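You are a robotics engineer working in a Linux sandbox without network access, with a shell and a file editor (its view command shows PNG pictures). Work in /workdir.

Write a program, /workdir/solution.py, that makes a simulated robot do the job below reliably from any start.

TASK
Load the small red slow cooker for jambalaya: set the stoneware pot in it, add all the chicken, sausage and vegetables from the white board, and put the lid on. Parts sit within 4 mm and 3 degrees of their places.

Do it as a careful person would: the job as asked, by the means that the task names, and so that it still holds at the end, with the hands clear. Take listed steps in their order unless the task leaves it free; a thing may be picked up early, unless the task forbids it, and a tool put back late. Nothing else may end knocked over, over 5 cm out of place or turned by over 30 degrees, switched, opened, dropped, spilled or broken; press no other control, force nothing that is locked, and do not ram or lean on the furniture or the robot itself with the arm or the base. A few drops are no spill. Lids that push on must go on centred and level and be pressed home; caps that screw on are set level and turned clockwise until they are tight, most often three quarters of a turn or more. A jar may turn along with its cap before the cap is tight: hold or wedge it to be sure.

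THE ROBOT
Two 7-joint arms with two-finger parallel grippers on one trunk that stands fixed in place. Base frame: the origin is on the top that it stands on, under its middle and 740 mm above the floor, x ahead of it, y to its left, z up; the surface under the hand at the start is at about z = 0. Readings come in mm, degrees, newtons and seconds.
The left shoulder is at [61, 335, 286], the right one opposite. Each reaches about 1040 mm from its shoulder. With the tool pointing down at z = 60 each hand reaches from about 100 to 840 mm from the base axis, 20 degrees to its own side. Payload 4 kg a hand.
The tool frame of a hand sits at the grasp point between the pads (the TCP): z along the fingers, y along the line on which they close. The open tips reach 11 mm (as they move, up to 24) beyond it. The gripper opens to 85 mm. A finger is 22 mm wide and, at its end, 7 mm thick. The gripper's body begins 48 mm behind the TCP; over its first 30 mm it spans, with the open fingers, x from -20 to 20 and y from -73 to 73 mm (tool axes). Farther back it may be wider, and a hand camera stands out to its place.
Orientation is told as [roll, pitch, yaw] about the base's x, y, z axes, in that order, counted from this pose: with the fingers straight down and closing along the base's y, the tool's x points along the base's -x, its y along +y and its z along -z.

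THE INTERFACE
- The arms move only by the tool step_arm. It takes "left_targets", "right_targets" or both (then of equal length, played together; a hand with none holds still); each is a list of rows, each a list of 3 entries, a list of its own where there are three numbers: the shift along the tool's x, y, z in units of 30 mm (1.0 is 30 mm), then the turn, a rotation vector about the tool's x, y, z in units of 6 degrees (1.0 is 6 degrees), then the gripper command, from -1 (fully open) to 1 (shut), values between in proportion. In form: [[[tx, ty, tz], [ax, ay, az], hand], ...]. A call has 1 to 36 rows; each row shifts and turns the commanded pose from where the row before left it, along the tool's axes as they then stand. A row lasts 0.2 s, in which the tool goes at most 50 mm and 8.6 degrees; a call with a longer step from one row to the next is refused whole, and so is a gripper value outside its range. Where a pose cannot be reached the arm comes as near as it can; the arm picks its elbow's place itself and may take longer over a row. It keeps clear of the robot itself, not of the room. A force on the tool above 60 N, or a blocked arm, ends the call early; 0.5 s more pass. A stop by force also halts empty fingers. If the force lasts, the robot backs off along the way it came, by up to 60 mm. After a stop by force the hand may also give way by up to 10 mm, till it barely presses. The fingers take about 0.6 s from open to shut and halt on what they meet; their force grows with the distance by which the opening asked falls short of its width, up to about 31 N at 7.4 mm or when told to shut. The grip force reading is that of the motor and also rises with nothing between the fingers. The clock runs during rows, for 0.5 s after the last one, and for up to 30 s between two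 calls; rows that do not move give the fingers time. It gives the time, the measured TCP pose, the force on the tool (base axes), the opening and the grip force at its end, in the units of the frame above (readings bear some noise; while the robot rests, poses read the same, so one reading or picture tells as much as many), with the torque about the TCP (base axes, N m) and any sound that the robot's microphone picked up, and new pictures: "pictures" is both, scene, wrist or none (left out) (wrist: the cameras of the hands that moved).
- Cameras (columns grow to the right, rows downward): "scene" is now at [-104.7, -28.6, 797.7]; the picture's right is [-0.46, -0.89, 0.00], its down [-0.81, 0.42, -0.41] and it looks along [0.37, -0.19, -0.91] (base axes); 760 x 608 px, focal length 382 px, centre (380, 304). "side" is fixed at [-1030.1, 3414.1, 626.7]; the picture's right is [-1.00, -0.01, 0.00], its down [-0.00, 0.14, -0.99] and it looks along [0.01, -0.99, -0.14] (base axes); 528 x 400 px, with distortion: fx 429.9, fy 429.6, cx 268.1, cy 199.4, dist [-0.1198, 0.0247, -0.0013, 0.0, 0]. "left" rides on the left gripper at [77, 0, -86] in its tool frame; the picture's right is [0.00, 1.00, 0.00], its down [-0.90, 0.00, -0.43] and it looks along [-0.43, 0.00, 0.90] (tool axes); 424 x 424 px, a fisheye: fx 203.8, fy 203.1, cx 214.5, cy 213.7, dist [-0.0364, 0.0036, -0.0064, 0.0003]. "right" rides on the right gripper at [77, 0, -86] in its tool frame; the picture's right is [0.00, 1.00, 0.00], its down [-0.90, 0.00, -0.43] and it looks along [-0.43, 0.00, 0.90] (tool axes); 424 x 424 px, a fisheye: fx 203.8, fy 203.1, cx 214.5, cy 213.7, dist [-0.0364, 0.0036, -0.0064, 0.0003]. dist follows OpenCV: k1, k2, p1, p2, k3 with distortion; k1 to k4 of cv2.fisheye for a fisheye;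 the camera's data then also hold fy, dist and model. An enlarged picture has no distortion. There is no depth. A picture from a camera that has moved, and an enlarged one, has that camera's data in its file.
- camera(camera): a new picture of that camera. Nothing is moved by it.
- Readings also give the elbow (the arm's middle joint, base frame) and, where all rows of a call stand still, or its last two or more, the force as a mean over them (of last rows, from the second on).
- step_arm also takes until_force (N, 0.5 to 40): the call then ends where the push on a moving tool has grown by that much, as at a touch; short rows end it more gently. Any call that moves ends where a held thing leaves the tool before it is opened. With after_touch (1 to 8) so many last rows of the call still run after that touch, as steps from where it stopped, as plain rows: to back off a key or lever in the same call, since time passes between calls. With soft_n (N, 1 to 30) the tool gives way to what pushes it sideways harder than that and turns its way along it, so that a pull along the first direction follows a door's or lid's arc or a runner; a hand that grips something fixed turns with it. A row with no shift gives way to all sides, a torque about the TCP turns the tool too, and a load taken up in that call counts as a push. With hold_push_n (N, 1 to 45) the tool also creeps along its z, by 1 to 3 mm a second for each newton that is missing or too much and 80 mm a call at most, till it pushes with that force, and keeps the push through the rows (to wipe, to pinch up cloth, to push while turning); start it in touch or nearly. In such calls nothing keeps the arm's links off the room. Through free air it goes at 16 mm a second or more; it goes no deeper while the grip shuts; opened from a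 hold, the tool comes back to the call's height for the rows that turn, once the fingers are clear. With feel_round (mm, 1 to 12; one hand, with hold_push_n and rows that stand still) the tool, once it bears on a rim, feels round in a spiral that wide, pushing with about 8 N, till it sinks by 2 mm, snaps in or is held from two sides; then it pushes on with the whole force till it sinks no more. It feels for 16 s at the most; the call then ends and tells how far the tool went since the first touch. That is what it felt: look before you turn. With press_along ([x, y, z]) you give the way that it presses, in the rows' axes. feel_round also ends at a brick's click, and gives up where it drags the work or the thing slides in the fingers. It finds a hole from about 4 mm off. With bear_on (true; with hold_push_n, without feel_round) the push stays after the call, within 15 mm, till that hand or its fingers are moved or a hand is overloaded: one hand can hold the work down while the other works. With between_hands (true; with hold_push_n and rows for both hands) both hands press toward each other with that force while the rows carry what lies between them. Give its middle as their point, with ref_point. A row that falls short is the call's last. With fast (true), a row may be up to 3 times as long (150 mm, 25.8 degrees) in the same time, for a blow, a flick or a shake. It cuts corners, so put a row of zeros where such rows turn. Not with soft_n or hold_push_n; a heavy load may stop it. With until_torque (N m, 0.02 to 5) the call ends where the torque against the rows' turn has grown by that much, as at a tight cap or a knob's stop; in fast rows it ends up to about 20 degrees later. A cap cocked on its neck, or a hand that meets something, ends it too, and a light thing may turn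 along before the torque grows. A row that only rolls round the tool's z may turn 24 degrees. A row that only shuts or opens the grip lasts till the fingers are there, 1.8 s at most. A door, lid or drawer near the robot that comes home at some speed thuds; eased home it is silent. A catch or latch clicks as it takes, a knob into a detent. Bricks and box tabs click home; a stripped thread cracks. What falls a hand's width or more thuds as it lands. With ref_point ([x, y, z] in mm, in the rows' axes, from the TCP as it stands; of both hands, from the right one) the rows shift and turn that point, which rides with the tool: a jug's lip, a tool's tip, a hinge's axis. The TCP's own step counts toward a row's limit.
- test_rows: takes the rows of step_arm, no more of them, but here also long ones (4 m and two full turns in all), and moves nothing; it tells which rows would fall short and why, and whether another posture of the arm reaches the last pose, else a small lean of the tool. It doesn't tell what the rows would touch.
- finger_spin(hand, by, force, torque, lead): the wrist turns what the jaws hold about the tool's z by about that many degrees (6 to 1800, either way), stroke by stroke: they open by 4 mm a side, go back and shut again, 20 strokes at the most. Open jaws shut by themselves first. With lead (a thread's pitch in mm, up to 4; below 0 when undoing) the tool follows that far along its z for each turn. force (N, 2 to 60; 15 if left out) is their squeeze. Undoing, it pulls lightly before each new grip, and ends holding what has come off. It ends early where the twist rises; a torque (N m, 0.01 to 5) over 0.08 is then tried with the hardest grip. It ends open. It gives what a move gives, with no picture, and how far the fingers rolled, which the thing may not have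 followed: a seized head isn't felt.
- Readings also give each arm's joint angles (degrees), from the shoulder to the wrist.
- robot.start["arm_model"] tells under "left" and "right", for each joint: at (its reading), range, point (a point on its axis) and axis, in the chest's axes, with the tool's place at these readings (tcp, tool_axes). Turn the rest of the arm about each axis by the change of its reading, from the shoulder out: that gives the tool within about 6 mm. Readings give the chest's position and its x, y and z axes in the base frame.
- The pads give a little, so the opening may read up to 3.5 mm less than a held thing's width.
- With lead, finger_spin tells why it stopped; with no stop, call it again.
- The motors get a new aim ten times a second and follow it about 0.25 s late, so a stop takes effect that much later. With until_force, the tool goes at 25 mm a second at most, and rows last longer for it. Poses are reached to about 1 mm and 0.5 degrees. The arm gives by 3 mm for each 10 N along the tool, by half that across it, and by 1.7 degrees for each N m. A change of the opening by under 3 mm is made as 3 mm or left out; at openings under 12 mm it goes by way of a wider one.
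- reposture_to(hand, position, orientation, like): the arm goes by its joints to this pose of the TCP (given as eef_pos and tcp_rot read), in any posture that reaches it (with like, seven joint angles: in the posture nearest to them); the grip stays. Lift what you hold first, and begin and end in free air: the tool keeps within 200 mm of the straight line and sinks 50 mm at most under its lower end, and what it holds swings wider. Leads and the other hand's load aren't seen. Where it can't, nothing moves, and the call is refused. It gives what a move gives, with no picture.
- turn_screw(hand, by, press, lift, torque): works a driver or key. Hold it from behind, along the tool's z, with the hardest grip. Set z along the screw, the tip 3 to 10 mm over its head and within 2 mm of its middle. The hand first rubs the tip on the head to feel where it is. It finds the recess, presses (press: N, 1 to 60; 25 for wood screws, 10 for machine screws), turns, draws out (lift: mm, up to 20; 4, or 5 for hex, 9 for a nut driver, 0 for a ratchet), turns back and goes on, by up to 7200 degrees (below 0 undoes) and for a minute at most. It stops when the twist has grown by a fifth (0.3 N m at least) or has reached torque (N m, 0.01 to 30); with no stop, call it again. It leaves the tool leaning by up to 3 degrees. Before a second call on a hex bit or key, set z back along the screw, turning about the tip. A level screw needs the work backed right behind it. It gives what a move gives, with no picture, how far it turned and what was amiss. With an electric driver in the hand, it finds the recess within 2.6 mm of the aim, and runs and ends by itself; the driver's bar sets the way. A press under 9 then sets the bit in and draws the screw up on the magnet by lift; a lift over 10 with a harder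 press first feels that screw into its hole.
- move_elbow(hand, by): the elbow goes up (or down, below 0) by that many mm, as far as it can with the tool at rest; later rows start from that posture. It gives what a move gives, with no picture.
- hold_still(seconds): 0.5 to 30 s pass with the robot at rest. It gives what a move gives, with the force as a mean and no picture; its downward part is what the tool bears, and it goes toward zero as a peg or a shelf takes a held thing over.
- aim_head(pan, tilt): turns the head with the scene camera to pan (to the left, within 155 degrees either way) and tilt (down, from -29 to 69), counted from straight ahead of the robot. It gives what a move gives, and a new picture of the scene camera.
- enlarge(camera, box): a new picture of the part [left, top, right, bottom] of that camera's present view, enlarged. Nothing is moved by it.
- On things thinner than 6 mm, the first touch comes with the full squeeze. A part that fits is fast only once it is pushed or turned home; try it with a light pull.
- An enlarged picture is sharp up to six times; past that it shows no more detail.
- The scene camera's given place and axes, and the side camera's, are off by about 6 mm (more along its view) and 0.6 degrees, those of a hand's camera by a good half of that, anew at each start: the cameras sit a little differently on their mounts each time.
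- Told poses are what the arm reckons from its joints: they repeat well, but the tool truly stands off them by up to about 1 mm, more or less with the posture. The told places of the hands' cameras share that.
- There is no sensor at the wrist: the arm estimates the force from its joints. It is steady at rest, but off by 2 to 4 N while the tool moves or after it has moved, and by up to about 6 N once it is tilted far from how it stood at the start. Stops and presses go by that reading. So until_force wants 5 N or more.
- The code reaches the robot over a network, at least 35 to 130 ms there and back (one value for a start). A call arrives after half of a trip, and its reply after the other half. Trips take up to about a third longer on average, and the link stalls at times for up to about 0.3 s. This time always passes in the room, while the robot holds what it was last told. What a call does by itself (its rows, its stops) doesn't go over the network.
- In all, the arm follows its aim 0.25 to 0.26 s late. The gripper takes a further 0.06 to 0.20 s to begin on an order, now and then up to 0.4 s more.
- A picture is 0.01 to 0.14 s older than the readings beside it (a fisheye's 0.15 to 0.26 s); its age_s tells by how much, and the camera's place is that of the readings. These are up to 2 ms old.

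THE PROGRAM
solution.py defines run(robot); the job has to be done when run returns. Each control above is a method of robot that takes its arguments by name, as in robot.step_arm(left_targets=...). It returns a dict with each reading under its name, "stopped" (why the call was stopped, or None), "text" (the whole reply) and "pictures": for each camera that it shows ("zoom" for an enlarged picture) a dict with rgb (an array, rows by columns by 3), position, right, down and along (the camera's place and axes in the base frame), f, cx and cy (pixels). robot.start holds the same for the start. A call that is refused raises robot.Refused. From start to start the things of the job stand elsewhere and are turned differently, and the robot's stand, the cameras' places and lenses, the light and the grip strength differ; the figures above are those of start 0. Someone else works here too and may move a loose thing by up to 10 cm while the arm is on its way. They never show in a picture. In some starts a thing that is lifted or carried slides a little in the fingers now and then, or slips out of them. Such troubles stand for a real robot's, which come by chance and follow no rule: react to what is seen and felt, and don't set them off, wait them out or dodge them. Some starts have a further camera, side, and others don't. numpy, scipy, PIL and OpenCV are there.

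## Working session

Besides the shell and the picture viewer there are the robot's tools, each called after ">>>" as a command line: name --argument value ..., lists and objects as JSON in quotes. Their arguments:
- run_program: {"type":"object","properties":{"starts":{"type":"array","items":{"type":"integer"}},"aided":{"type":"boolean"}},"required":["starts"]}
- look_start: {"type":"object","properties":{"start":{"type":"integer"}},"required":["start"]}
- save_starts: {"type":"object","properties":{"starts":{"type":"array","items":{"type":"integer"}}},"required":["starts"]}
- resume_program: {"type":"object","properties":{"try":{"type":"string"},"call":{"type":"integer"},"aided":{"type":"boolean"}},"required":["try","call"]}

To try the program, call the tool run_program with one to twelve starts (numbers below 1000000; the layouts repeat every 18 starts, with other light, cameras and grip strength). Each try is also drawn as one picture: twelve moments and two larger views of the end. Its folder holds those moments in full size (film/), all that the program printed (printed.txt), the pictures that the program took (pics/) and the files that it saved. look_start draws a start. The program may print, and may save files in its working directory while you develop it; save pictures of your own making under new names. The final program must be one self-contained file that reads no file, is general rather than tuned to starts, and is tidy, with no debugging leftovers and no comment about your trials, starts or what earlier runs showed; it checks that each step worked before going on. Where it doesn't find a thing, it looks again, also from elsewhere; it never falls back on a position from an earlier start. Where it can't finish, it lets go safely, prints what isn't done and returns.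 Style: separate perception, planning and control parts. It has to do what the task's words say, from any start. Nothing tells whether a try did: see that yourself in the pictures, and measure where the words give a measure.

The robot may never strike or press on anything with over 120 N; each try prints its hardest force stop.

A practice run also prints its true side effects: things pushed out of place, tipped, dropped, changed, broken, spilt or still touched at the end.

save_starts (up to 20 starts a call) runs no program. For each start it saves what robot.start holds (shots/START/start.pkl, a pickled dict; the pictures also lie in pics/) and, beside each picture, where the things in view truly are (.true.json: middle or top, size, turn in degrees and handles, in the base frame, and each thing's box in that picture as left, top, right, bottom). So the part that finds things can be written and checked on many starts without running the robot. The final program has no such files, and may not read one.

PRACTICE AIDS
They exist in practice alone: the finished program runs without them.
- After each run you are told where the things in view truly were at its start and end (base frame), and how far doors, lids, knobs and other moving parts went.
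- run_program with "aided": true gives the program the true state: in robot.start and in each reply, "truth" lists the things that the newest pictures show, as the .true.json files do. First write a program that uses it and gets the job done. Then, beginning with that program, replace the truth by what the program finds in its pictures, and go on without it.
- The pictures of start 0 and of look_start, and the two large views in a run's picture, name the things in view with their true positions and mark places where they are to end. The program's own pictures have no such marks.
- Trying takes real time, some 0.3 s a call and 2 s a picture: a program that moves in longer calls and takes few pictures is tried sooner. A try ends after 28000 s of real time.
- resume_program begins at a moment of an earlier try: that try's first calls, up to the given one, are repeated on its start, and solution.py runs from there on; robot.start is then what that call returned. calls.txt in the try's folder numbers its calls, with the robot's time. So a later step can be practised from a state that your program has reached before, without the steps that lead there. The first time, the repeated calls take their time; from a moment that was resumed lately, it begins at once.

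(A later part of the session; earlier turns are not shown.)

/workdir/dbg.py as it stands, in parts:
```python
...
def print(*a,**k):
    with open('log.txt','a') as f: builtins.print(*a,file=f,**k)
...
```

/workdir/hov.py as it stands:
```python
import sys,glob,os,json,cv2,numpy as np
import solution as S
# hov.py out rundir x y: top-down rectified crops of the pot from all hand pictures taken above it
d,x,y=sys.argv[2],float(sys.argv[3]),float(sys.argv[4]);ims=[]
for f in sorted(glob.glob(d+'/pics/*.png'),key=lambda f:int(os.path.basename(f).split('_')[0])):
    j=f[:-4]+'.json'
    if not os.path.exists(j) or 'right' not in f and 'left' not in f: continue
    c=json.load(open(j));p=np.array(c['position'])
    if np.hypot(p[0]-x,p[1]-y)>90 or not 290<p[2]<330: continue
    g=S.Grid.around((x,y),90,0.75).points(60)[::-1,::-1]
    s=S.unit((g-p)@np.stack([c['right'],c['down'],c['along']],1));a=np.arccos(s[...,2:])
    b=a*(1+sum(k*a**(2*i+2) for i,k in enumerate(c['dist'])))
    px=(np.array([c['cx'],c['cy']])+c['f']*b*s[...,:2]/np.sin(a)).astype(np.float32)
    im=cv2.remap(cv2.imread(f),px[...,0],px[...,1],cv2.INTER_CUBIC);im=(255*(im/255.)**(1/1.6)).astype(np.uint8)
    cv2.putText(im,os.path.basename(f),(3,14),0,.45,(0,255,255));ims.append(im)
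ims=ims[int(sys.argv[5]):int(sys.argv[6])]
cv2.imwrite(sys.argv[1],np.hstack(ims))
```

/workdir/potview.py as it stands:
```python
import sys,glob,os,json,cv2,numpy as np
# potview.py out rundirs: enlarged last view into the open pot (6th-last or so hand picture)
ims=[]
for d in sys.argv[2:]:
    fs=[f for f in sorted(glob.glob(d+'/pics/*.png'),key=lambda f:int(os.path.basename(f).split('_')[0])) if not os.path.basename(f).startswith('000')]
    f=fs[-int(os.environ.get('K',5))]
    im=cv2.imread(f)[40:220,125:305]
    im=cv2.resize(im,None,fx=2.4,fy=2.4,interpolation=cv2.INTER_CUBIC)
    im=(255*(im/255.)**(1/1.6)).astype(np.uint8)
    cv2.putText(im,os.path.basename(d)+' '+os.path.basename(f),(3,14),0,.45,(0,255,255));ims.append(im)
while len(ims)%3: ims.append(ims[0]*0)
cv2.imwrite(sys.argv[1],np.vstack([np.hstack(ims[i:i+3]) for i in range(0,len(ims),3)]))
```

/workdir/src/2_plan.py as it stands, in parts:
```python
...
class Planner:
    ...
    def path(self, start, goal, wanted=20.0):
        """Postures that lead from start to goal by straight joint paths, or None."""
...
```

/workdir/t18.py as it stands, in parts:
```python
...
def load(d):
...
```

View /workdir/pv.png

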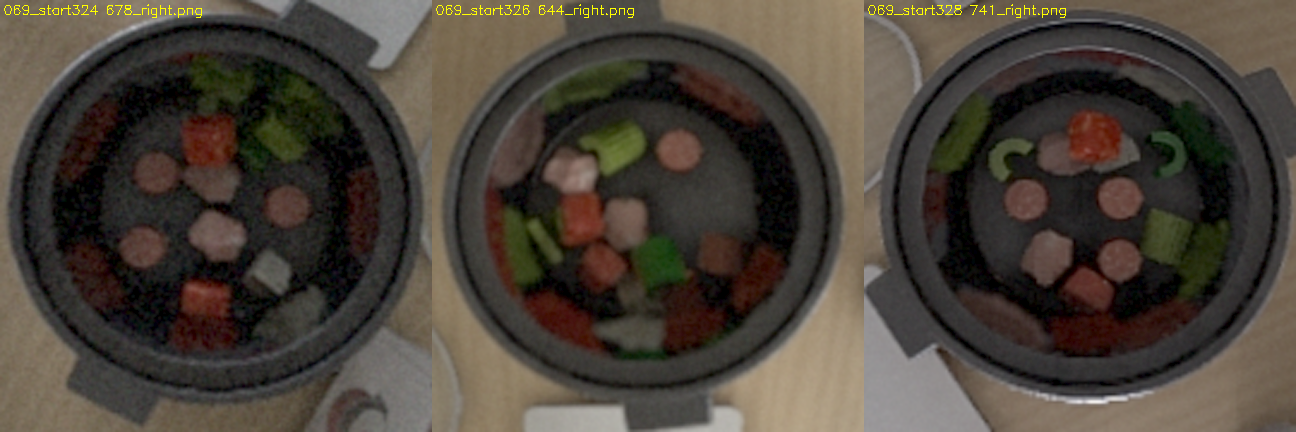

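>>> run_program --starts '[336,337,338,339,340,341]'

```text
start 336: the program ran to its end; ended at 1000 s after 651 calls; force stops 0; side effects: none; picture: runs/071_start336/film.png
truly, at the start (base frame, mm): small red slow cooker middle [340.0, -137.0, 59.0], turned -93.0 degrees; black stoneware pot middle [292.0, -460.0, 48.0], turned -38.0 degrees; chicken piece middle [284.0, 243.0, 20.0], turned -39.0 degrees; chicken piece middle [478.0, 161.0, 12.0], turned 15.0 degrees; tomato chunk middle [488.0, 233.0, 10.0], turned -109.0 degrees; tomato chunk middle [367.0, 180.0, 18.0], turned 11.0 degrees; celery piece middle [266.0, 45.0, 17.0], turned 9.0 degrees; celery piece middle [134.0, 97.0, 9.0], turned -76.0 degrees; bell pepper piece middle [133.0, 228.0, 9.0], turned 15.0 degrees; onion wedge middle [54.0, 68.0, 10.0], turned 17.0 degrees; sausage piece middle [237.0, 177.0, 20.0], turned 59.0 degrees; sausage piece middle [115.0, -116.0, 12.0], turned 99.0 degrees; sausage piece middle [316.0, 90.0, 20.0], turned 98.0 degrees; small glass lid middle [537.0, -8.0, 26.0], turned -85.0 degrees; small cooker dial middle [211.0, -130.0, 49.0], turned to 0.0 degrees (shut 0.0, open 180.0); jambalaya leaflet middle [620.0, -367.0, 133.0], turned -91.0 degrees
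truly, at the end (base frame, mm): small red slow cooker middle [340.0, -137.0, 59.0], turned -93.0 degrees; black stoneware pot middle [333.0, -136.0, 84.0], turned -94.0 degrees; chicken piece middle [371.0, -158.0, 54.0], turned -30.0 degrees; chicken piece middle [344.0, -117.0, 54.0], turned -48.0 degrees; tomato chunk middle [342.0, -72.0, 57.0], turned 75.0 degrees; tomato chunk middle [393.0, -129.0, 56.0], turned -134.0 degrees; celery piece middle [314.0, -170.0, 59.0], turned 60.0 degrees; celery piece middle [382.0, -102.0, 51.0], turned -143.0 degrees; bell pepper piece middle [272.0, -155.0, 64.0], turned 48.0 degrees; onion wedge middle [291.0, -164.0, 51.0], turned -30.0 degrees; sausage piece middle [335.0, -181.0, 54.0], turned -14.0 degrees; sausage piece middle [315.0, -136.0, 54.0], turned 60.0 degrees; sausage piece middle [311.0, -97.0, 54.0], turned 47.0 degrees; small glass lid middle [333.0, -136.0, 150.0], turned -85.0 degrees; cooked shrimp middle [269.0, 525.0, 16.0], turned -20.0 degrees; cooked shrimp middle [268.0, 442.0, 16.0], turned 20.0 degrees
truly, parts that move: small cooker dial turns from 0 (shut) to 180 (open) degrees: 0 at the start, 0 to 0 on the way, 0 at the end
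The cooker is loaded.

start 337: the program ran to its end; ended at 1009 s after 630 calls; force stops 0; side effects: none; picture: runs/071_start337/film.png
truly, at the start (base frame, mm): small red slow cooker middle [310.0, -291.0, 59.0], turned -84.0 degrees; black stoneware pot middle [387.0, -570.0, 48.0], turned 2.0 degrees; chicken piece middle [325.0, 147.0, 12.0], turned 179.0 degrees; chicken piece middle [81.0, -46.0, 12.0], turned 12.0 degrees; tomato chunk middle [129.0, 9.0, 10.0], turned 155.0 degrees; tomato chunk middle [414.0, 18.0, 14.0], turned -142.0 degrees; celery piece middle [100.0, -163.0, 9.0], turned -38.0 degrees; celery piece middle [353.0, -39.0, 17.0], turned 81.0 degrees; bell pepper piece middle [336.0, -92.0, 17.0], turned 75.0 degrees; onion wedge middle [411.0, -42.0, 15.0], turned -152.0 degrees; sausage piece middle [298.0, 83.0, 20.0], turned 105.0 degrees; sausage piece middle [85.0, 93.0, 12.0], turned -178.0 degrees; sausage piece middle [476.0, -6.0, 12.0], turned -52.0 degrees; small glass lid middle [582.0, -147.0, 26.0], turned 93.0 degrees; jambalaya leaflet middle [643.0, -478.0, 133.0], turned -89.0 degrees; white cutting board middle [306.0, -2.0, 4.0], turned -90.0 degrees
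truly, at the end (base frame, mm): small red slow cooker middle [310.0, -291.0, 59.0], turned -84.0 degrees; black stoneware pot middle [303.0, -292.0, 84.0], turned -85.0 degrees; chicken piece middle [295.0, -273.0, 54.0], turned 57.0 degrees; chicken piece middle [330.0, -293.0, 54.0], turned 91.0 degrees; tomato chunk middle [333.0, -332.0, 56.0], turned 164.0 degrees; tomato chunk middle [281.0, -330.0, 79.0], turned 156.0 degrees; celery piece middle [265.0, -270.0, 71.0], turned -30.0 degrees; bell pepper piece middle [297.0, -301.0, 59.0], turned 11.0 degrees; sausage piece middle [325.0, -255.0, 54.0], turned -22.0 degrees; sausage piece middle [264.0, -327.0, 56.0], turned 82.0 degrees; sausage piece middle [304.0, -337.0, 54.0], turned -149.0 degrees; small glass lid middle [302.0, -293.0, 150.0], turned 93.0 degrees; small cooker dial middle [182.0, -304.0, 49.0], turned to 0.0 degrees (shut 0.0, open 180.0); blue shrimp platter middle [368.0, 580.0, 12.0], turned -90.0 degrees
truly, parts that move: small cooker dial turns from 0 (shut) to 180 (open) degrees: 0 at the start, 0 to 0 on the way, 0 at the end
The cooker is loaded.

start 338: the program ran to its end; ended at 1021 s after 656 calls; force stops 0; side effects: none; picture: runs/071_start338/film.png
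truly, at the start (base frame, mm): small red slow cooker middle [351.0, -252.0, 59.0], turned -90.0 degrees; black stoneware pot middle [372.0, -535.0, 48.0], turned -10.0 degrees; chicken piece middle [272.0, 180.0, 18.0], turned 81.0 degrees; chicken piece middle [394.0, 28.0, 20.0], turned -76.0 degrees; tomato chunk middle [492.0, 76.0, 10.0], turned -117.0 degrees; tomato chunk middle [453.0, 135.0, 10.0], turned 8.0 degrees; celery piece middle [464.0, 189.0, 9.0], turned 45.0 degrees; celery piece middle [263.0, 81.0, 17.0], turned -60.0 degrees; bell pepper piece middle [106.0, 45.0, 9.0], turned -7.0 degrees; onion wedge middle [141.0, 198.0, 10.0], turned -101.0 degrees; sausage piece middle [216.0, 145.0, 20.0], turned 168.0 degrees; sausage piece middle [329.0, -23.0, 20.0], turned 23.0 degrees; sausage piece middle [175.0, -206.0, 12.0], turned 47.0 degrees; small glass lid middle [576.0, -102.0, 26.0], turned -99.0 degrees; shrimp platter leaflet middle [642.0, 235.0, 133.0], turned -90.0 degrees; white cutting board middle [306.0, 48.0, 4.0], turned -90.0 degrees
truly, at the end (base frame, mm): small red slow cooker middle [351.0, -252.0, 59.0], turned -90.0 degrees; black stoneware pot middle [343.0, -253.0, 84.0], turned -90.0 degrees; chicken piece middle [294.0, -281.0, 54.0], turned 31.0 degrees; chicken piece middle [365.0, -253.0, 54.0], turned -146.0 degrees; tomato chunk middle [405.0, -272.0, 57.0], turned 17.0 degrees; tomato chunk middle [383.0, -275.0, 72.0], turned -34.0 degrees; celery piece middle [375.0, -229.0, 65.0], turned 17.0 degrees; celery piece middle [319.0, -251.0, 81.0], turned -60.0 degrees; bell pepper piece middle [323.0, -260.0, 60.0], turned -58.0 degrees; onion wedge middle [336.0, -282.0, 52.0], turned -114.0 degrees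; sausage piece middle [343.0, -210.0, 54.0], turned 10.0 degrees; sausage piece middle [365.0, -292.0, 54.0], turned -27.0 degrees; sausage piece middle [306.0, -233.0, 54.0], turned 72.0 degrees; small glass lid middle [344.0, -252.0, 150.0], turned -99.0 degrees; cooked shrimp middle [271.0, 421.0, 16.0], turned -19.0 degrees; blue shrimp platter middle [368.0, 630.0, 12.0], turned -90.0 degrees
truly, parts that move: small cooker dial turns from 0 (shut) to 180 (open) degrees: 0 at the start, 0 to 0 on the way, 0 at the end
The cooker is loaded.

start 339: the program ran to its end; ended at 1038 s after 641 calls; force stops 0; side effects: none; picture: runs/071_start339/film.png
truly, at the start (base frame, mm): small red slow cooker middle [356.0, -190.0, 59.0], turned -90.0 degrees; black stoneware pot middle [343.0, -520.0, 48.0], turned 151.0 degrees; chicken piece middle [306.0, 68.0, 20.0], turned -7.0 degrees; chicken piece middle [282.0, 244.0, 12.0], turned 33.0 degrees; tomato chunk middle [414.0, 221.0, 10.0], turned -88.0 degrees; tomato chunk middle [476.0, 121.0, 10.0], turned 101.0 degrees; celery piece middle [411.0, 105.0, 14.0], turned 100.0 degrees; celery piece middle [123.0, -57.0, 9.0], turned -4.0 degrees; bell pepper piece middle [205.0, 270.0, 13.0], turned -85.0 degrees; onion wedge middle [237.0, 80.0, 18.0], turned 134.0 degrees; sausage piece middle [88.0, 103.0, 12.0], turned -58.0 degrees; sausage piece middle [490.0, 193.0, 12.0], turned 28.0 degrees; sausage piece middle [145.0, 97.0, 12.0], turned 123.0 degrees; small glass lid middle [528.0, -25.0, 26.0], turned -90.0 degrees; shrimp platter leaflet middle [642.0, 285.0, 133.0], turned -90.0 degrees; cooked shrimp middle [449.0, 309.0, 16.0], turned -5.0 degrees
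truly, at the end (base frame, mm): small red slow cooker middle [356.0, -190.0, 59.0], turned -90.0 degrees; black stoneware pot middle [347.0, -190.0, 84.0], turned 90.0 degrees; chicken piece middle [347.0, -142.0, 54.0], turned -91.0 degrees; chicken piece middle [369.0, -190.0, 54.0], turned -79.0 degrees; tomato chunk middle [374.0, -228.0, 68.0], turned -153.0 degrees; tomato chunk middle [394.0, -215.0, 56.0], turned 117.0 degrees; celery piece middle [375.0, -153.0, 59.0], turned 64.0 degrees; celery piece middle [336.0, -176.0, 58.0], turned -100.0 degrees; bell pepper piece middle [415.0, -190.0, 54.0], turned -90.0 degrees; onion wedge middle [337.0, -214.0, 52.0], turned 53.0 degrees; sausage piece middle [308.0, -168.0, 54.0], turned -41.0 degrees; sausage piece middle [309.0, -212.0, 54.0], turned 65.0 degrees; sausage piece middle [347.0, -235.0, 54.0], turned 34.0 degrees; small glass lid middle [347.0, -190.0, 150.0], turned -90.0 degrees; cooked shrimp middle [269.0, 475.0, 16.0], turned -20.0 degrees; small cooker dial middle [227.0, -190.0, 49.0], turned to 0.0 degrees (shut 0.0, open 180.0)
truly, parts that move: small cooker dial turns from 0 (shut) to 180 (open) degrees: 0 at the start, 0 to 0 on the way, 0 at the end
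The cooker is loaded.

start 340: the program ran to its end; ended at 973 s after 629 calls; force stops 0; side effects: none; picture: runs/071_start340/film.png
truly, at the start (base frame, mm): small red slow cooker middle [228.0, -102.0, 59.0], turned 97.0 degrees; black stoneware pot middle [343.0, -413.0, 48.0], turned 168.0 degrees; chicken piece middle [254.0, 338.0, 16.0], turned -53.0 degrees; chicken piece middle [121.0, 135.0, 12.0], turned 172.0 degrees; tomato chunk middle [421.0, 216.0, 15.0], turned -27.0 degrees; tomato chunk middle [482.0, 311.0, 10.0], turned -156.0 degrees; celery piece middle [223.0, 284.0, 17.0], turned 175.0 degrees; celery piece middle [234.0, 78.0, 17.0], turned -2.0 degrees; bell pepper piece middle [447.0, -210.0, 9.0], turned -12.0 degrees; onion wedge middle [474.0, 237.0, 10.0], turned -77.0 degrees; sausage piece middle [89.0, 217.0, 12.0], turned 66.0 degrees; sausage piece middle [283.0, 96.0, 20.0], turned -81.0 degrees; sausage piece middle [307.0, 330.0, 16.0], turned 56.0 degrees; small glass lid middle [542.0, 59.0, 26.0], turned -82.0 degrees; small cooker dial middle [356.0, -87.0, 49.0], turned to 0.0 degrees (shut 0.0, open 180.0); cooked shrimp middle [359.0, 409.0, 16.0], turned -10.0 degrees
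truly, at the end (base frame, mm): small red slow cooker middle [228.0, -102.0, 59.0], turned 97.0 degrees; black stoneware pot middle [237.0, -102.0, 84.0], turned 97.0 degrees; chicken piece middle [261.0, -63.0, 54.0], turned -120.0 degrees; chicken piece middle [192.0, -102.0, 54.0], turned -179.0 degrees; tomato chunk middle [233.0, -47.0, 56.0], turned -1.0 degrees; tomato chunk middle [237.0, -86.0, 57.0], turned 97.0 degrees; celery piece middle [199.0, -79.0, 74.0], turned -120.0 degrees; celery piece middle [238.0, -144.0, 75.0], turned -1.0 degrees; bell pepper piece middle [251.0, -123.0, 51.0], turned 13.0 degrees; onion wedge middle [213.0, -69.0, 52.0], turned -30.0 degrees; sausage piece middle [264.0, -150.0, 54.0], turned 40.0 degrees; sausage piece middle [281.0, -102.0, 54.0], turned -76.0 degrees; sausage piece middle [215.0, -128.0, 54.0], turned -5.0 degrees; small glass lid middle [237.0, -102.0, 150.0], turned -82.0 degrees; cooked shrimp middle [269.0, 575.0, 16.0], turned -20.0 degrees; cooked shrimp middle [268.0, 492.0, 16.0], turned 20.0 degrees
truly, parts that move: small cooker dial turns from 0 (shut) to 180 (open) degrees: 0 at the start, 0 to 0 on the way, 0 at the end
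The cooker is loaded.

start 341: the program ran to its end; ended at 990 s after 601 calls; force stops 0; side effects: none; picture: runs/071_start341/film.png
truly, at the start (base frame, mm): small red slow cooker middle [234.0, -592.0, 59.0], turned -171.0 degrees; black stoneware pot middle [304.0, -911.0, 48.0], turned 144.0 degrees; chicken piece middle [298.0, -335.0, 20.0], turned 13.0 degrees; chicken piece middle [375.0, -219.0, 20.0], turned 110.0 degrees; tomato chunk middle [442.0, -194.0, 10.0], turned 71.0 degrees; tomato chunk middle [261.0, -407.0, 18.0], turned 0.0 degrees; celery piece middle [192.0, -321.0, 13.0], turned -118.0 degrees; celery piece middle [463.0, -298.0, 9.0], turned -164.0 degrees; bell pepper piece middle [159.0, -156.0, 9.0], turned -89.0 degrees; onion wedge middle [451.0, -615.0, 10.0], turned 113.0 degrees; sausage piece middle [123.0, -222.0, 12.0], turned -87.0 degrees; sausage piece middle [387.0, -337.0, 20.0], turned 145.0 degrees; sausage piece middle [262.0, -209.0, 20.0], turned 135.0 degrees; small glass lid middle [604.0, -450.0, 26.0], turned -81.0 degrees; shrimp platter leaflet middle [642.0, -115.0, 133.0], turned -90.0 degrees; cooked shrimp middle [449.0, -91.0, 16.0], turned -5.0 degrees
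truly, at the end (base frame, mm): small red slow cooker middle [234.0, -592.0, 59.0], turned -171.0 degrees; black stoneware pot middle [232.0, -585.0, 84.0], turned -171.0 degrees; chicken piece middle [274.0, -609.0, 54.0], turned -33.0 degrees; chicken piece middle [253.0, -546.0, 54.0], turned 61.0 degrees; tomato chunk middle [296.0, -582.0, 52.0], turned -89.0 degrees; tomato chunk middle [235.0, -629.0, 76.0], turned -79.0 degrees; celery piece middle [230.0, -592.0, 70.0], turned -178.0 degrees; celery piece middle [232.0, -652.0, 58.0], turned -52.0 degrees; bell pepper piece middle [243.0, -576.0, 51.0], turned 163.0 degrees; sausage piece middle [216.0, -557.0, 54.0], turned 171.0 degrees; sausage piece middle [209.0, -622.0, 54.0], turned 119.0 degrees; sausage piece middle [180.0, -586.0, 54.0], turned -6.0 degrees; small glass lid middle [233.0, -585.0, 150.0], turned -81.0 degrees; small cooker dial middle [214.0, -464.0, 49.0], turned to 0.0 degrees (shut 0.0, open 180.0)
truly, parts that move: small cooker dial turns from 0 (shut) to 180 (open) degrees: 0 at the start, 0 to 0 on the way, 0 at the end
The cooker is loaded.
```

```bash
cd /workdir && export OMP_NUM_THREADS=1; python potview.py pv.png runs/070_start334 runs/070_start335 runs/071_start337 runs/071_start341; python hov.py h1.png runs/069_start324 298 -190 8 15; python hov.py h2.png runs/069_start326 297 -392 4 11; python - <<'E'
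import cv2,numpy as np
a=[cv2.imread(f) for f in('h1.png','h2.png')]
w=max(i.shape[1] for i in a)
cv2.imwrite('h.png',np.vstack([np.pad(i,((0,0),(0,w-i.shape[1]),(0,0))) for i in a]))
E
```

```text
(no output)
```

View /workdir/pv.png

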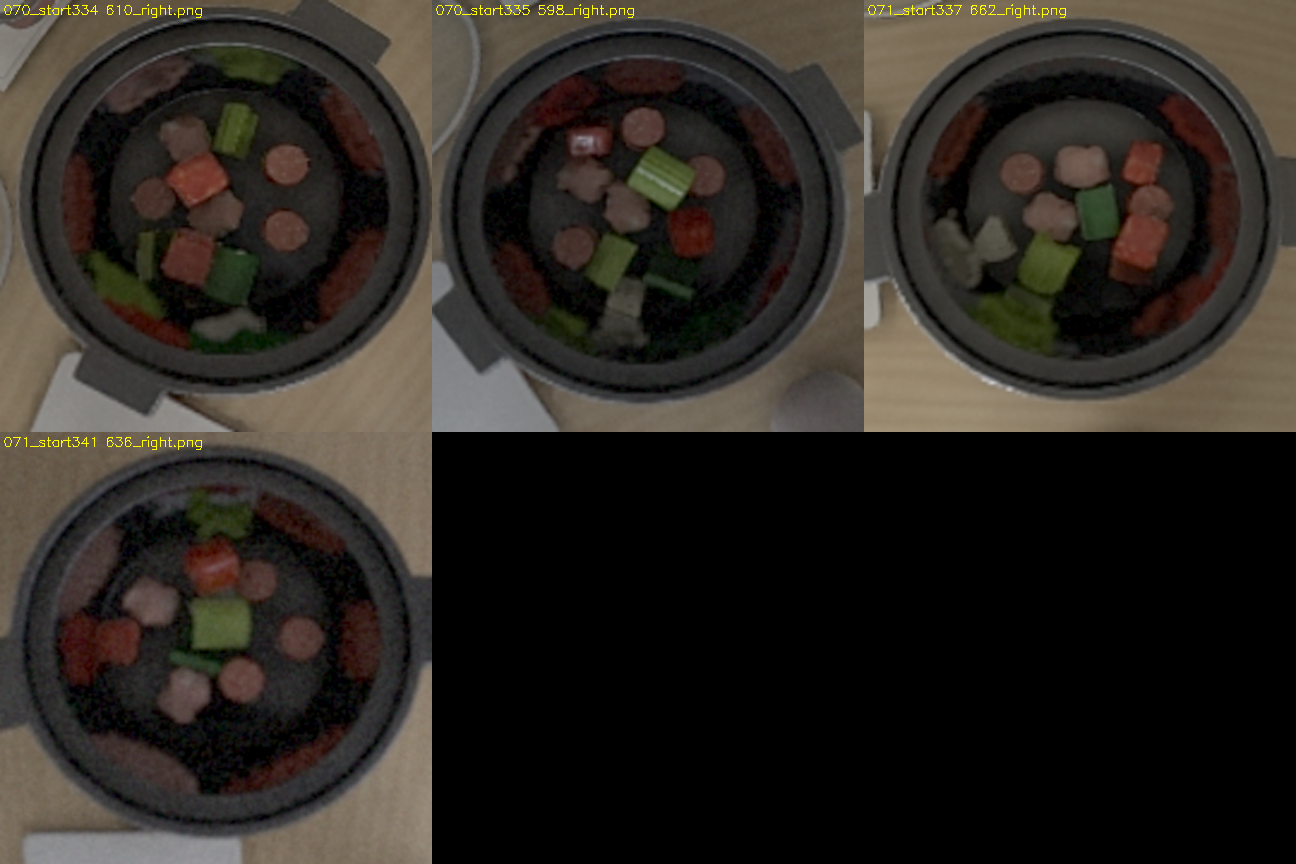

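View /workdir/h.png

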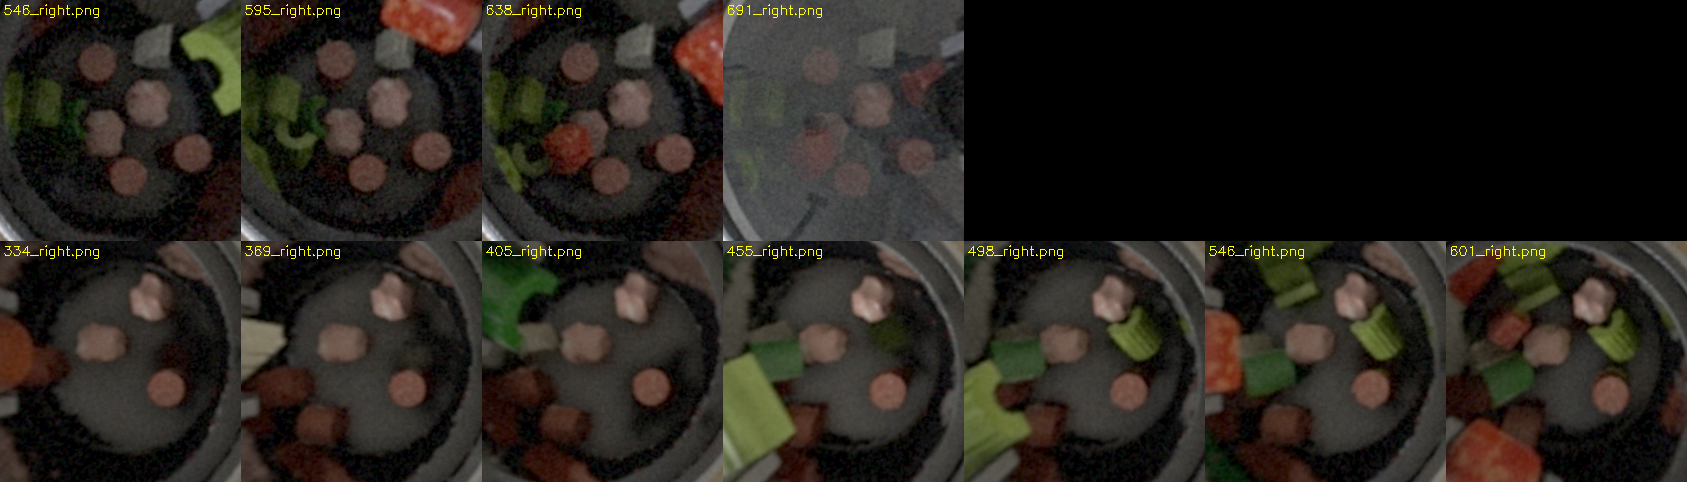

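```bash
cd /workdir && export OMP_NUM_THREADS=1; python hov.py h1.png runs/070_start334 347 -290 5 12; python hov.py h2.png runs/071_start337 303 -292 5 12; python hov.py h3.png runs/071_start341 232 -585 5 12; python - <<'E'
import cv2,numpy as np
a=[cv2.imread(f) for f in('h1.png','h2.png','h3.png')]
w=max(i.shape[1] for i in a)
cv2.imwrite('h.png',np.vstack([np.pad(i,((0,0),(0,w-i.shape[1]),(0,0))) for i in a]))
E
cp -r src src_bak_071; cmp solution.py runs/071_start341/solution.py && echo same
```

```text
same
```

View /workdir/h.png

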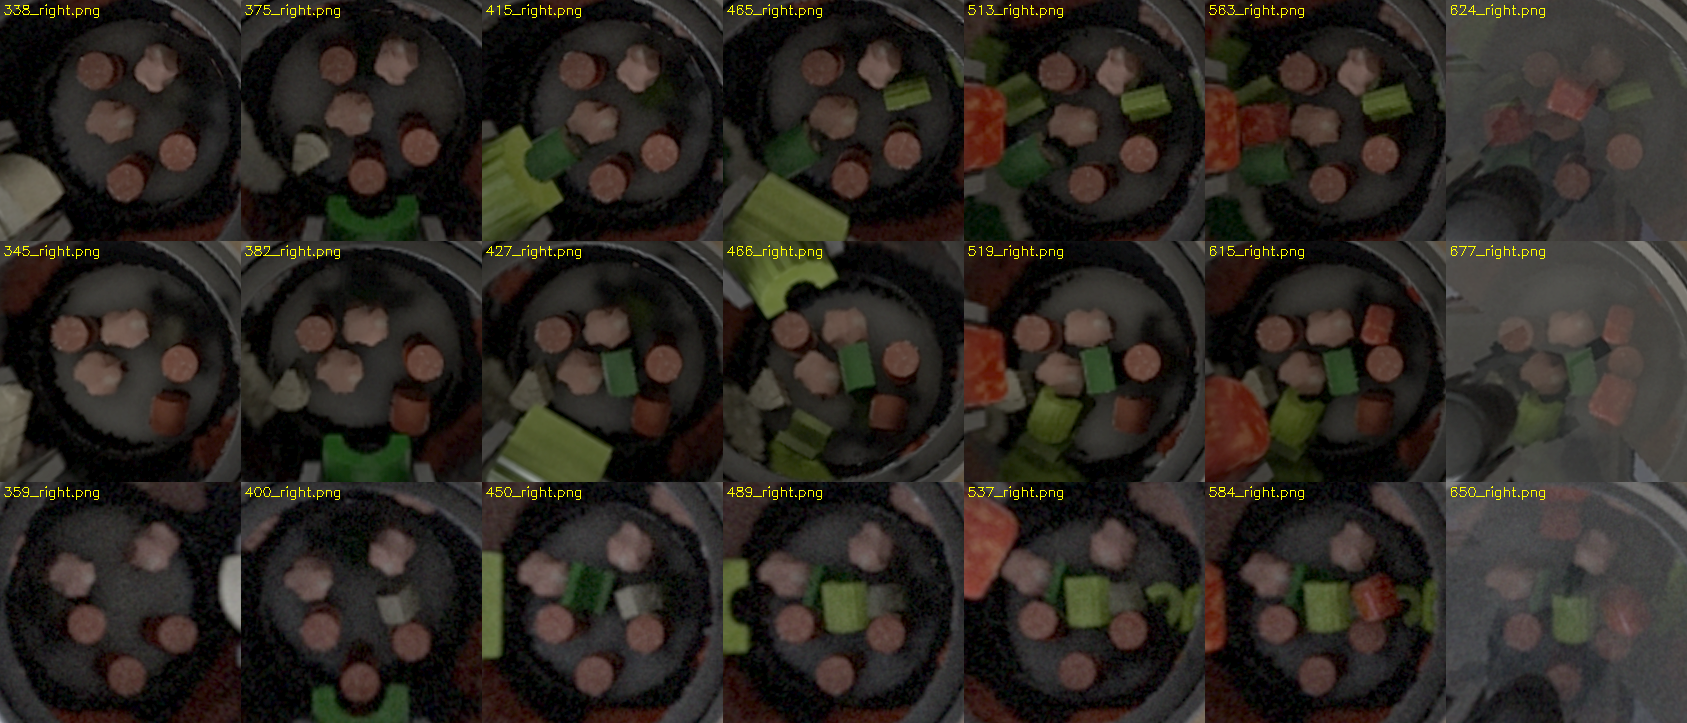

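```bash
cd /workdir && ls runs/071_start337; head -5 runs/071_start337/calls.txt | cut -c1-300; for d in runs/069_* runs/070_* runs/071_*; do echo $d; cut -d' ' -f2- $d/calls.txt | grep -i -E 'slip|left|leaves|thud|sound|block|refus|stop' | grep -v -i 'left_targets\|hand.*left' | head -3 | cut -c1-200; done 2>/dev/null | head -80
```

```text
calls.txt
film
film.png
pics
printed.txt
solution.py
1 4.5 s step_arm
2 7.8 s step_arm
3 8.8 s hold_still
4 8.9 s camera
5 11.6 s step_arm
runs/069_start324
runs/069_start325
runs/069_start326
runs/069_start327
runs/069_start328
runs/069_start329
runs/070_start330
runs/070_start331
runs/070_start332
runs/070_start333
runs/070_start334
runs/070_start335
runs/071_start336
runs/071_start337
runs/071_start338
runs/071_start339
runs/071_start340
runs/071_start341
```

```bash
cd /workdir && cat src/3_control.py | sed -n 1,220p
```

```text
# ---------------------------------------------------------------------------
# Control
# ---------------------------------------------------------------------------

class Link:
    """Calls the robot, keeps its latest readings, and counts how often an arm has run into something."""

    def __init__(self, robot):
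        self.robot, self.latest, self.knocks = robot, robot.start, 0

    def call(self, control, **arguments):
        reply = getattr(self.robot, control)(**arguments)
        if "left_eef_pos" in reply:
            self.latest = reply
            self.knocks += any(cause in (reply["stopped"] or "") for cause in ("passed its limit", "blocked"))
        watch(self,control,reply)  #D
        return reply


class Arm:
    """Moves one arm and its gripper, and keeps track of the commanded pose."""

    MAX_ROWS = 36

    def __init__(self, link, side):
        self.link, self.side = link, side
        self.kin = Kinematics(link.robot.start, side)
        self.camera = Camera()
        self.aim, self.opening = self.pose, FULL_OPENING

    def reading(self, name):
        return np.array(self.link.latest[f"{self.side}_{name}"], float)

    @property
    def pose(self):
        R = Rotation.from_euler("xyz", self.reading("tcp_rot"), degrees=True).as_matrix()
        return Pose(self.reading("eef_pos"), R @ TOOL_DOWN)

    @property
    def q(self):
        return self.reading("joint angles")

    @property
    def width(self):
        return float(self.reading("gripper_width"))

    @property
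    def grip_force(self):
        return float(self.reading("grasp_force"))

    @property
    def holds(self):
        """Whether the fingers bear on something."""
        return self.width > 8 and self.grip_force > 0.35

    def carries_food(self):
        """Whether a piece is in the fingers. A tomato may be held too lightly to be felt, but it can be seen."""
        return self.holds or red_in_fingers(self.look(), self.pose)

    def row(self, start, end, opening):
        spin = Rotation.from_matrix(start.R.T @ end.R).as_rotvec(degrees=True)
        return [(start.R.T @ (end.p - start.p) / 30).tolist(), (spin / 6).tolist(),
                float(np.clip(1 - 2 * opening / FULL_OPENING, -1, 1))]

    def play(self, poses, openings, **options):
        """One row per pose. Returns why the arm stopped early, or None."""
        for first in range(0, len(poses), self.MAX_ROWS):
            part = slice(first, first + self.MAX_ROWS)
            rows = [self.row(*step) for step in zip([self.aim] + poses[part], poses[part], openings[part])]
            reply = self.link.call("step_arm", **{f"{self.side}_targets": rows}, **options)
            self.opening = openings[part][-1]
            trouble = reply["stopped"] or ("out of reach" if "out of reach" in reply["text"] else None)
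            self.aim = self.pose if trouble else poses[part][-1]
            if trouble:
                return trouble
        return None

    def move(self, *route, speed=150.0, spin=30.0, opening=None, rest=0, **options):
        """Straight rows through the route's poses, eased in and out (mm and degrees a second)."""
        poses, last = [], self.aim
        for goal in route:
            distance, angle = last.gap(goal)
            if distance < 0.2 and angle < 0.1 and opening is None:
                continue
            count = int(np.ceil(5 * max(distance / speed, angle / spin, 0.01)))
            steps = np.ones(count) if count < 2 else np.r_[0.5, np.ones(count - 1), 0.5]
            poses += [last.toward(goal, share) for share in np.cumsum(steps) / steps.sum()]
            last = goal
        poses += [last] * rest
        return self.play(poses, [self.opening if opening is None else opening] * len(poses), **options)

    def feel(self, goal, slack=1.0, speed=20.0, force=7.0):
        """Goes to the goal but stops at a touch. A stop short of the slack counts if it recurs. Gives the way left."""
        left = np.inf
        for _ in range(4):
            stopped = self.move(goal, speed=speed, until_force=force)
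            before, left = left, self.aim.gap(goal)[0]
            print('  feel',round(left,1),stopped and stopped[:70],self.reading('force'))  #D
            if not stopped or left < slack or before - left < 3:
                break
        return left

    def grip(self, opening, rest=2):
        self.play([self.aim] * rest, [opening] * rest)
        return self.width

    def touches(self, opening):
        """Closes to this opening by way of a wider one, as the gripper makes no small moves, and feels for a touch."""
        self.play([self.aim] * 2, [opening + 7.5, opening])
        forces = [self.grip_force]
        while forces[0] > 0.3 and len(forces) < 3:
            self.link.call("hold_still", seconds=0.5)
            forces.append(self.grip_force)
        if forces[0] > 0.3: print('   pinch',round(opening,1),self.width,round(np.mean(forces),1))  #D
        return np.mean(forces) > (0.6 if self.width - opening > 0.45 else 1.1)

    def pinch(self, width, squeeze):
        """Takes a soft thing of about this width, asking for so much less than it measures. Tells whether it is held.

        Asked for 1 to 2 mm less than what it holds, the gripper may hunt at full force:
        so the touch is felt for in tiny steps and then passed in one.
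        """
        opening = width + 5
        while opening > 14:
            if self.touches(opening):
                if not squeeze:
                    print('   deep',round(self.opening,1),self.width,self.grip_force)  #D
                    return True
                opening = self.grip(self.width - squeeze)
                print('   deep',round(self.opening,1),self.width,self.grip_force)  #D
                if self.grip_force > 4:
                    return True
            opening -= 0.4
        return False

    def let_go(self, opening, away):
        self.grip(opening, 3)
        self.move(away, speed=90)

    def set_down(self):
        """Lowers what the hand holds, if anything, till it rests, and lets it go."""
        if self.holds:
            self.feel(Pose(at_height(self.aim.p, 28), self.aim.R), speed=25)
            self.let_go(self.width + 15, backed(self.aim, 60))

    def look(self):
        """A picture of the hand camera, taken at rest."""
        self.link.call("hold_still", seconds=0.5)
        return View(self.link.call("camera", camera=self.side)["pictures"][self.side], self.camera)

    def sync(self):
        """Takes the measured pose for the commanded one; for a hand that bears no load."""
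        pose = self.pose
        self.aim = Pose(pose.p, self.aim.R if self.aim.gap(pose)[1] < 1 else pose.R)

    def approach(self, plan, speed=200.0, spin=38.0):
        """Brings the hand to the first pose of a plan. Returns why the arm stopped early, or None."""
        raised, above = plan.lead
        route = [self.aim.shifted(raised.p - self.kin.pose(self.q).p), above, plan.route[0]]
        if plan.path:
            trouble = self.move(route[0], speed=speed) or self.travel(plan.path)
            if trouble:
                return trouble
            route = route[1:]
        return self.move(*route, speed=speed, spin=spin)

    def travel(self, path):
        """Goes by the joints through the postures. Returns why the arm stopped early, or None."""
        for goal in path:
            start = self.q
            legs = int(np.ceil(np.abs(goal - start).max() / 45 + 1e-6))
            for q in np.linspace(start, goal, legs + 1)[1:]:
                pose = self.kin.pose(q)
                angles = Rotation.from_matrix(pose.R @ TOOL_DOWN).as_euler("xyz", degrees=True)
                try:
                    reply = self.link.call("reposture_to", hand=self.side, position=pose.p.tolist(),
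                                           orientation=angles.tolist(), like=q.tolist())
                except self.link.robot.Refused as refusal:
                    return str(refusal)
                self.aim = self.pose if reply["stopped"] else pose
                if reply["stopped"]:
                    return reply["stopped"]
        return None
```

```bash
cd /workdir && sed -n 515,620p runs/071_start337/calls.txt | awk '{printf "%s:%.1f:%s ", $1, $2-p, substr($4,1,4); p=$2} END{print ""}'; cat > cnt.py <<'E'
import sys,glob,os,json,numpy as np
# per run: bouts of fine pinching, and tries at the pot/lid, from the call list
for d in sys.argv[1:]:
    rows=[l.split() for l in open(d+'/calls.txt')]
    t=np.array([float(r[1]) for r in rows]);dt=np.diff(t,prepend=0);k=[r[3] for r in rows]
    cams=[i for i,x in enumerate(k) if x=='camera']
    bouts=[]
    for a,b in zip(cams,cams[1:]):
        n=sum(1 for i in range(a,b) if k[i]=='step_arm' and dt[i]<1.45)
        if n>=7: bouts.append(a+1)
    print(os.path.basename(d),len(bouts),bouts)
E
python cnt.py runs/069_* runs/070_* runs/071_*
```

```text
515:827.7:hold 516:2.2:step 517:1.1:hold 518:0.1:came 519:2.5:step 520:1.1:hold 521:0.1:came 522:1.3:step 523:4.2:step 524:1.1:hold 525:0.1:came 526:1.4:step 527:2.4:step 528:1.4:step 529:1.4:step 530:1.6:step 531:1.4:step 532:1.6:step 533:1.4:step 534:1.4:step 535:1.4:step 536:1.4:step 537:1.4:step 538:1.4:step 539:1.4:step 540:1.4:step 541:1.4:step 542:1.4:step 543:1.4:step 544:1.4:step 545:1.8:step 546:1.4:step 547:1.3:step 548:1.5:step 549:1.3:step 550:1.6:step 551:1.1:hold 552:1.1:hold 553:1.4:step 554:1.1:hold 555:1.1:hold 556:1.4:step 557:1.0:hold 558:1.1:hold 559:2.2:step 560:3.5:step 561:1.0:hold 562:0.1:came 563:3.8:step 564:1.4:step 565:2.0:step 566:1.3:step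 567:1.9:step 568:3.6:step 569:2.3:repo 570:2.2:repo 571:1.1:hold 572:0.1:came 573:3.5:step 574:1.1:hold 575:0.0:came 576:2.5:step 577:1.0:hold 578:0.1:came 579:2.3:step 580:1.1:hold 581:0.1:came 582:3.2:repo 583:2.9:repo 584:3.5:repo 585:0.8:step 586:2.2:repo 587:2.2:repo 588:1.1:hold 589:0.1:came 590:3.3:step 591:1.1:hold 592:0.0:came 593:2.6:step 594:1.1:hold 595:0.1:came 596:2.3:step 597:1.1:hold 598:0.1:came 599:1.7:step 600:1.1:hold 601:0.1:came 602:2.1:step 603:1.1:hold 604:0.1:came 605:7.5:step 606:1.0:hold 607:0.1:came 608:2.8:repo 609:2.6:repo 610:1.2:step 611:1.1:hold 612:0.1:came 613:1.3:step 614:3.7:step 615:1.0:hold 616:0.1:came 617:1.5:step 618:2.2:step 619:1.5:step 620:6.4:step 
069_start324 12 [93, 134, 161, 204, 246, 288, 321, 385, 422, 469, 507, 554]
069_start325 11 [93, 131, 176, 217, 257, 301, 334, 373, 413, 464, 513]
069_start326 11 [97, 137, 175, 219, 263, 304, 337, 373, 419, 460, 506]
069_start327 11 [92, 137, 171, 215, 256, 299, 337, 373, 412, 453, 498]
069_start328 11 [94, 136, 239, 282, 326, 373, 414, 456, 503, 548, 602]
069_start329 11 [83, 143, 201, 247, 290, 331, 370, 412, 456, 490, 531]
070_start330 11 [93, 127, 161, 205, 243, 286, 321, 357, 399, 438, 489]
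070_start331 11 [93, 146, 184, 228, 271, 313, 349, 392, 435, 483, 530]
070_start332 11 [89, 123, 174, 217, 259, 304, 340, 380, 419, 454, 507]
070_start333 11 [85, 122, 158, 202, 247, 290, 319, 354, 393, 432, 475]
070_start334 11 [82, 112, 147, 186, 233, 272, 308, 343, 381, 429, 475]
070_start335 11 [82, 117, 153, 199, 238, 278, 313, 349, 386, 427, 474]
071_start336 11 [118, 155, 197, 238, 288, 325, 398, 438, 475, 511, 563]
071_start337 12 [97, 129, 158, 196, 240, 281, 315, 350, 393, 434, 481, 525]
071_start338 11 [118, 166, 210, 251, 294, 352, 397, 432, 473, 523, 573]
071_start339 12 [80, 140, 186, 231, 270, 304, 342, 386, 427, 462, 504, 550]
071_start340 11 [102, 137, 182, 228, 271, 314, 353, 387, 439, 497, 539]
071_start341 10 [118, 162, 207, 251, 292, 327, 366, 414, 451, 497]
```

```bash
cd /workdir && show(){ sed -n "$2,$3p" runs/$1/calls.txt | awk '{printf "%s:%.1f:%s ", $1, $2-p, substr($4,1,1); p=$2} END{print "\n"}'; }; cat > cnt.py <<'E'
import sys,glob,os,json,numpy as np
# per run: low looks at pieces just before a grip (camera under 260 mm), and looks over the pot with a piece in hand
for d in sys.argv[1:]:
    out=[]
    for f in sorted(glob.glob(d+'/pics/*.json'),key=lambda f:int(os.path.basename(f).split('_')[0])):
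        n=int(os.path.basename(f).split('_')[0])
        if n==0: continue
        p=np.array(json.load(open(f))['position'])
        out.append((n,p))
    low=[(n,p) for n,p in out if p[2]<215]
    print(os.path.basename(d),len(out),len(low),[ (n,)+tuple(int(v) for v in p) for n,p in low] if os.environ.get('V') else '')
E
python cnt.py runs/069_* runs/070_* runs/071_*; V=1 python cnt.py runs/069_start324 runs/071_start337 runs/071_start339; show 069_start324 128 210; show 071_start337 92 200
```

```text
069_start324 68 12 
069_start325 67 11 
069_start326 69 11 
069_start327 65 11 
069_start328 71 12 
069_start329 87 13 
070_start330 65 11 
070_start331 70 12 
070_start332 70 11 
070_start333 64 11 
070_start334 66 11 
070_start335 66 10 
071_start336 68 12 
071_start337 71 13 
071_start338 69 12 
071_start339 70 15 
071_start340 67 13 
071_start341 71 10 
069_start324 68 12 [(116, 259, 59, 206), (162, 311, 126, 206), (192, 73, 109, 198), (239, 244, 253, 206), (285, 467, 207, 197), (329, 417, 226, 197), (364, 298, 141, 205), (431, 368, 79, 205), (470, 140, 175, 155), (519, -16, 171, 197), (559, 164, 13, 206), (607, 259, 106, 206)]
071_start337 71 13 [(121, 139, -180, 154), (157, 334, 221, 198), (189, 552, -6, 199), (231, 374, 82, 206), (278, 156, 122, 198), (322, 488, -46, 197), (358, 365, -22, 206), (395, 203, -61, 154), (440, 341, -116, 206), (483, 234, -34, 181), (532, 479, 56, 198), (570, 479, 55, 209), (577, 451, -50, 206)]
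071_start339 70 15 [(102, 382, 45, 205), (144, 281, 320, 198), (170, 222, 95, 197), (221, 141, 46, 197), (269, 567, 190, 198), (311, 165, 110, 205), (340, 166, 110, 164), (347, 212, 152, 206), (387, 282, 278, 197), (434, 200, -58, 198), (476, 485, 112, 198), (505, 485, 111, 203), (513, 422, 24, 206), (556, 485, 43, 198), (604, 489, 229, 198)]
128:217.2:s 129:1.0:h 130:0.1:c 131:1.2:s 132:2.6:s 133:1.1:h 134:0.1:c 135:1.4:s 136:2.3:s 137:1.2:s 138:1.4:s 139:1.4:s 140:1.4:s 141:1.3:s 142:1.4:s 143:1.1:h 144:1.0:h 145:1.7:s 146:2.2:s 147:2.8:s 148:1.1:h 149:0.1:c 150:3.0:s 151:1.6:s 152:1.8:s 153:1.5:s 154:2.0:s 155:3.0:s 156:1.1:h 157:0.0:c 158:1.1:s 159:4.0:s 160:1.1:h 161:0.1:c 162:1.4:s 163:2.4:s 164:1.2:s 165:1.5:s 166:1.6:s 167:1.4:s 168:1.4:s 169:1.3:s 170:1.6:s 171:1.4:s 172:1.4:s 173:1.3:s 174:1.6:s 175:1.4:s 176:1.4:s 177:1.7:s 178:1.6:s 179:1.4:s 180:1.4:s 181:1.3:s 182:1.5:s 183:1.3:s 184:1.4:s 185:1.4:s 186:1.1:h 187:1.1:h 188:1.6:s 189:2.2:s 190:4.0:s 191:1.1:h 192:0.1:c 193:2.9:s 194:1.5:s 195:1.8:s 196:1.4:s 197:2.0:s 198:3.3:s 199:1.1:h 200:0.0:c 201:1.3:s 202:2.7:s 203:1.1:h 204:0.1:c 205:1.4:s 206:2.3:s 207:1.4:s 208:1.4:s 209:1.4:s 210:1.4:s 

92:169.8:h 93:0.1:c 94:1.5:s 95:5.3:s 96:1.1:h 97:0.1:c 98:1.4:s 99:2.4:s 100:1.2:s 101:1.4:s 102:1.4:s 103:1.4:s 104:1.4:s 105:1.4:s 106:1.0:h 107:1.1:h 108:1.4:s 109:1.4:s 110:1.1:h 111:1.1:h 112:1.2:s 113:2.2:s 114:3.4:s 115:1.1:h 116:0.1:c 117:1.9:s 118:1.6:s 119:1.8:s 120:1.6:s 121:2.0:s 122:6.0:s 123:6.1:s 124:1.1:h 125:0.1:c 126:1.2:s 127:3.1:s 128:1.1:h 129:0.1:c 130:1.4:s 131:2.4:s 132:1.2:s 133:1.4:s 134:1.4:s 135:1.4:s 136:1.3:s 137:1.5:s 138:1.4:s 139:1.3:s 140:1.1:h 141:1.1:h 142:1.2:s 143:2.2:s 144:4.5:s 145:1.1:h 146:0.0:c 147:2.1:s 148:1.6:s 149:1.8:s 150:1.6:s 151:2.0:s 152:3.2:s 153:1.1:h 154:0.1:c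 155:1.2:s 156:3.3:s 157:1.1:h 158:0.0:c 159:1.6:s 160:2.4:s 161:1.2:s 162:1.4:s 163:1.4:s 164:1.4:s 165:1.4:s 166:1.4:s 167:1.5:s 168:1.4:s 169:1.4:s 170:1.4:s 171:1.3:s 172:1.4:s 173:1.4:s 174:1.6:s 175:1.4:s 176:1.4:s 177:1.4:s 178:1.1:h 179:1.1:h 180:1.2:s 181:2.2:s 182:3.2:s 183:1.1:h 184:0.1:c 185:3.5:s 186:1.6:s 187:1.8:s 188:1.5:s 189:2.0:s 190:4.8:s 191:1.1:h 192:0.0:c 193:1.3:s 194:3.0:s 195:1.0:h 196:0.1:c 197:1.5:s 198:2.4:s 199:1.2:s 200:1.3:s 
```

```bash
cd /workdir && python - <<'E'
import cv2,glob,os,numpy as np
rows=[]
for d,a,b in (('069_start324',360,470),('071_start337',528,616),('071_start339',308,386),('071_start339',472,555)):
    fs=[f for f in sorted(glob.glob(f'runs/{d}/pics/*.png'),key=lambda f:int(os.path.basename(f).split('_')[0])) if a<=int(os.path.basename(f).split('_')[0])<b][:7]
    ims=[]
    for f in fs:
        im=cv2.resize(cv2.imread(f)[40:400,40:400],(250,250),interpolation=cv2.INTER_AREA)
        cv2.putText(im,d[-3:]+' '+os.path.basename(f),(3,14),0,.45,(0,255,255));ims.append(im)
    while len(ims)<7: ims.append(ims[0]*0)
    rows.append(np.hstack(ims))
cv2.imwrite('h.png',np.vstack(rows))
E
V=1 python cnt.py runs/069_start328 runs/069_start329 runs/070_start331 runs/071_start336 runs/071_start338 runs/071_start340
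```

```text
069_start328 71 12 [(119, 558, 133, 199), (166, 141, 130, 198), (245, 233, 56, 141), (279, 350, 4, 205), (325, 295, 77, 206), (371, 490, 116, 197), (421, 417, 40, 206), (464, 256, -67, 197), (507, 165, -196, 206), (556, 309, 221, 198), (603, 71, -113, 212), (659, 100, 130, 197)]
069_start329 87 13 [(105, 370, -13, 206), (149, 115, 180, 180), (174, 113, -48, 154), (238, 49, -198, 179), (287, 498, 150, 198), (333, 296, 6, 205), (376, 205, 222, 198), (417, 509, -46, 198), (461, 416, 63, 206), (507, 235, -62, 179), (535, 235, -62, 192), (542, 127, 20, 180), (584, 296, 95, 206)]
070_start331 70 12 [(117, 347, 152, 205), (148, 429, 135, 206), (177, 247, 331, 197), (219, 145, 26, 206), (267, 107, 35, 198), (313, 231, 204, 180), (358, 310, 91, 205), (395, 220, -7, 197), (441, 368, 178, 206), (485, 367, 314, 198), (535, 129, -29, 180), (584, 555, 93, 197)]
071_start336 68 12 [(120, 432, 222, 198), (145, 347, 196, 205), (187, 196, -36, 180), (232, 394, 90, 205), (277, 309, 147, 205), (330, 161, 168, 154), (369, 276, 247, 154), (446, 204, 193, 197), (488, 342, 55, 206), (526, 114, 171, 197), (563, 347, 254, 205), (617, 502, 267, 211)]
071_start338 69 12 [(116, 393, 104, 206), (145, 270, 260, 198), (199, 136, -137, 197), (247, 405, -24, 205), (291, 253, 211, 205), (337, 186, 256, 197), (398, 115, 95, 154), (445, 249, 26, 153), (482, 301, 13, 206), (524, 511, 250, 197), (576, 529, 144, 197), (628, 529, 136, 198)]
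071_start340 67 13 [(126, 197, 133, 199), (166, 208, 398, 206), (216, 358, 94, 206), (265, 214, 143, 154), (312, 307, 367, 212), (357, 485, 268, 211), (398, 372, -190, 197), (434, 233, 189, 180), (488, 224, 360, 206), (533, 361, 263, 197), (541, 360, 263, 210), (548, 463, 284, 205), (592, 517, 324, 211)]
```

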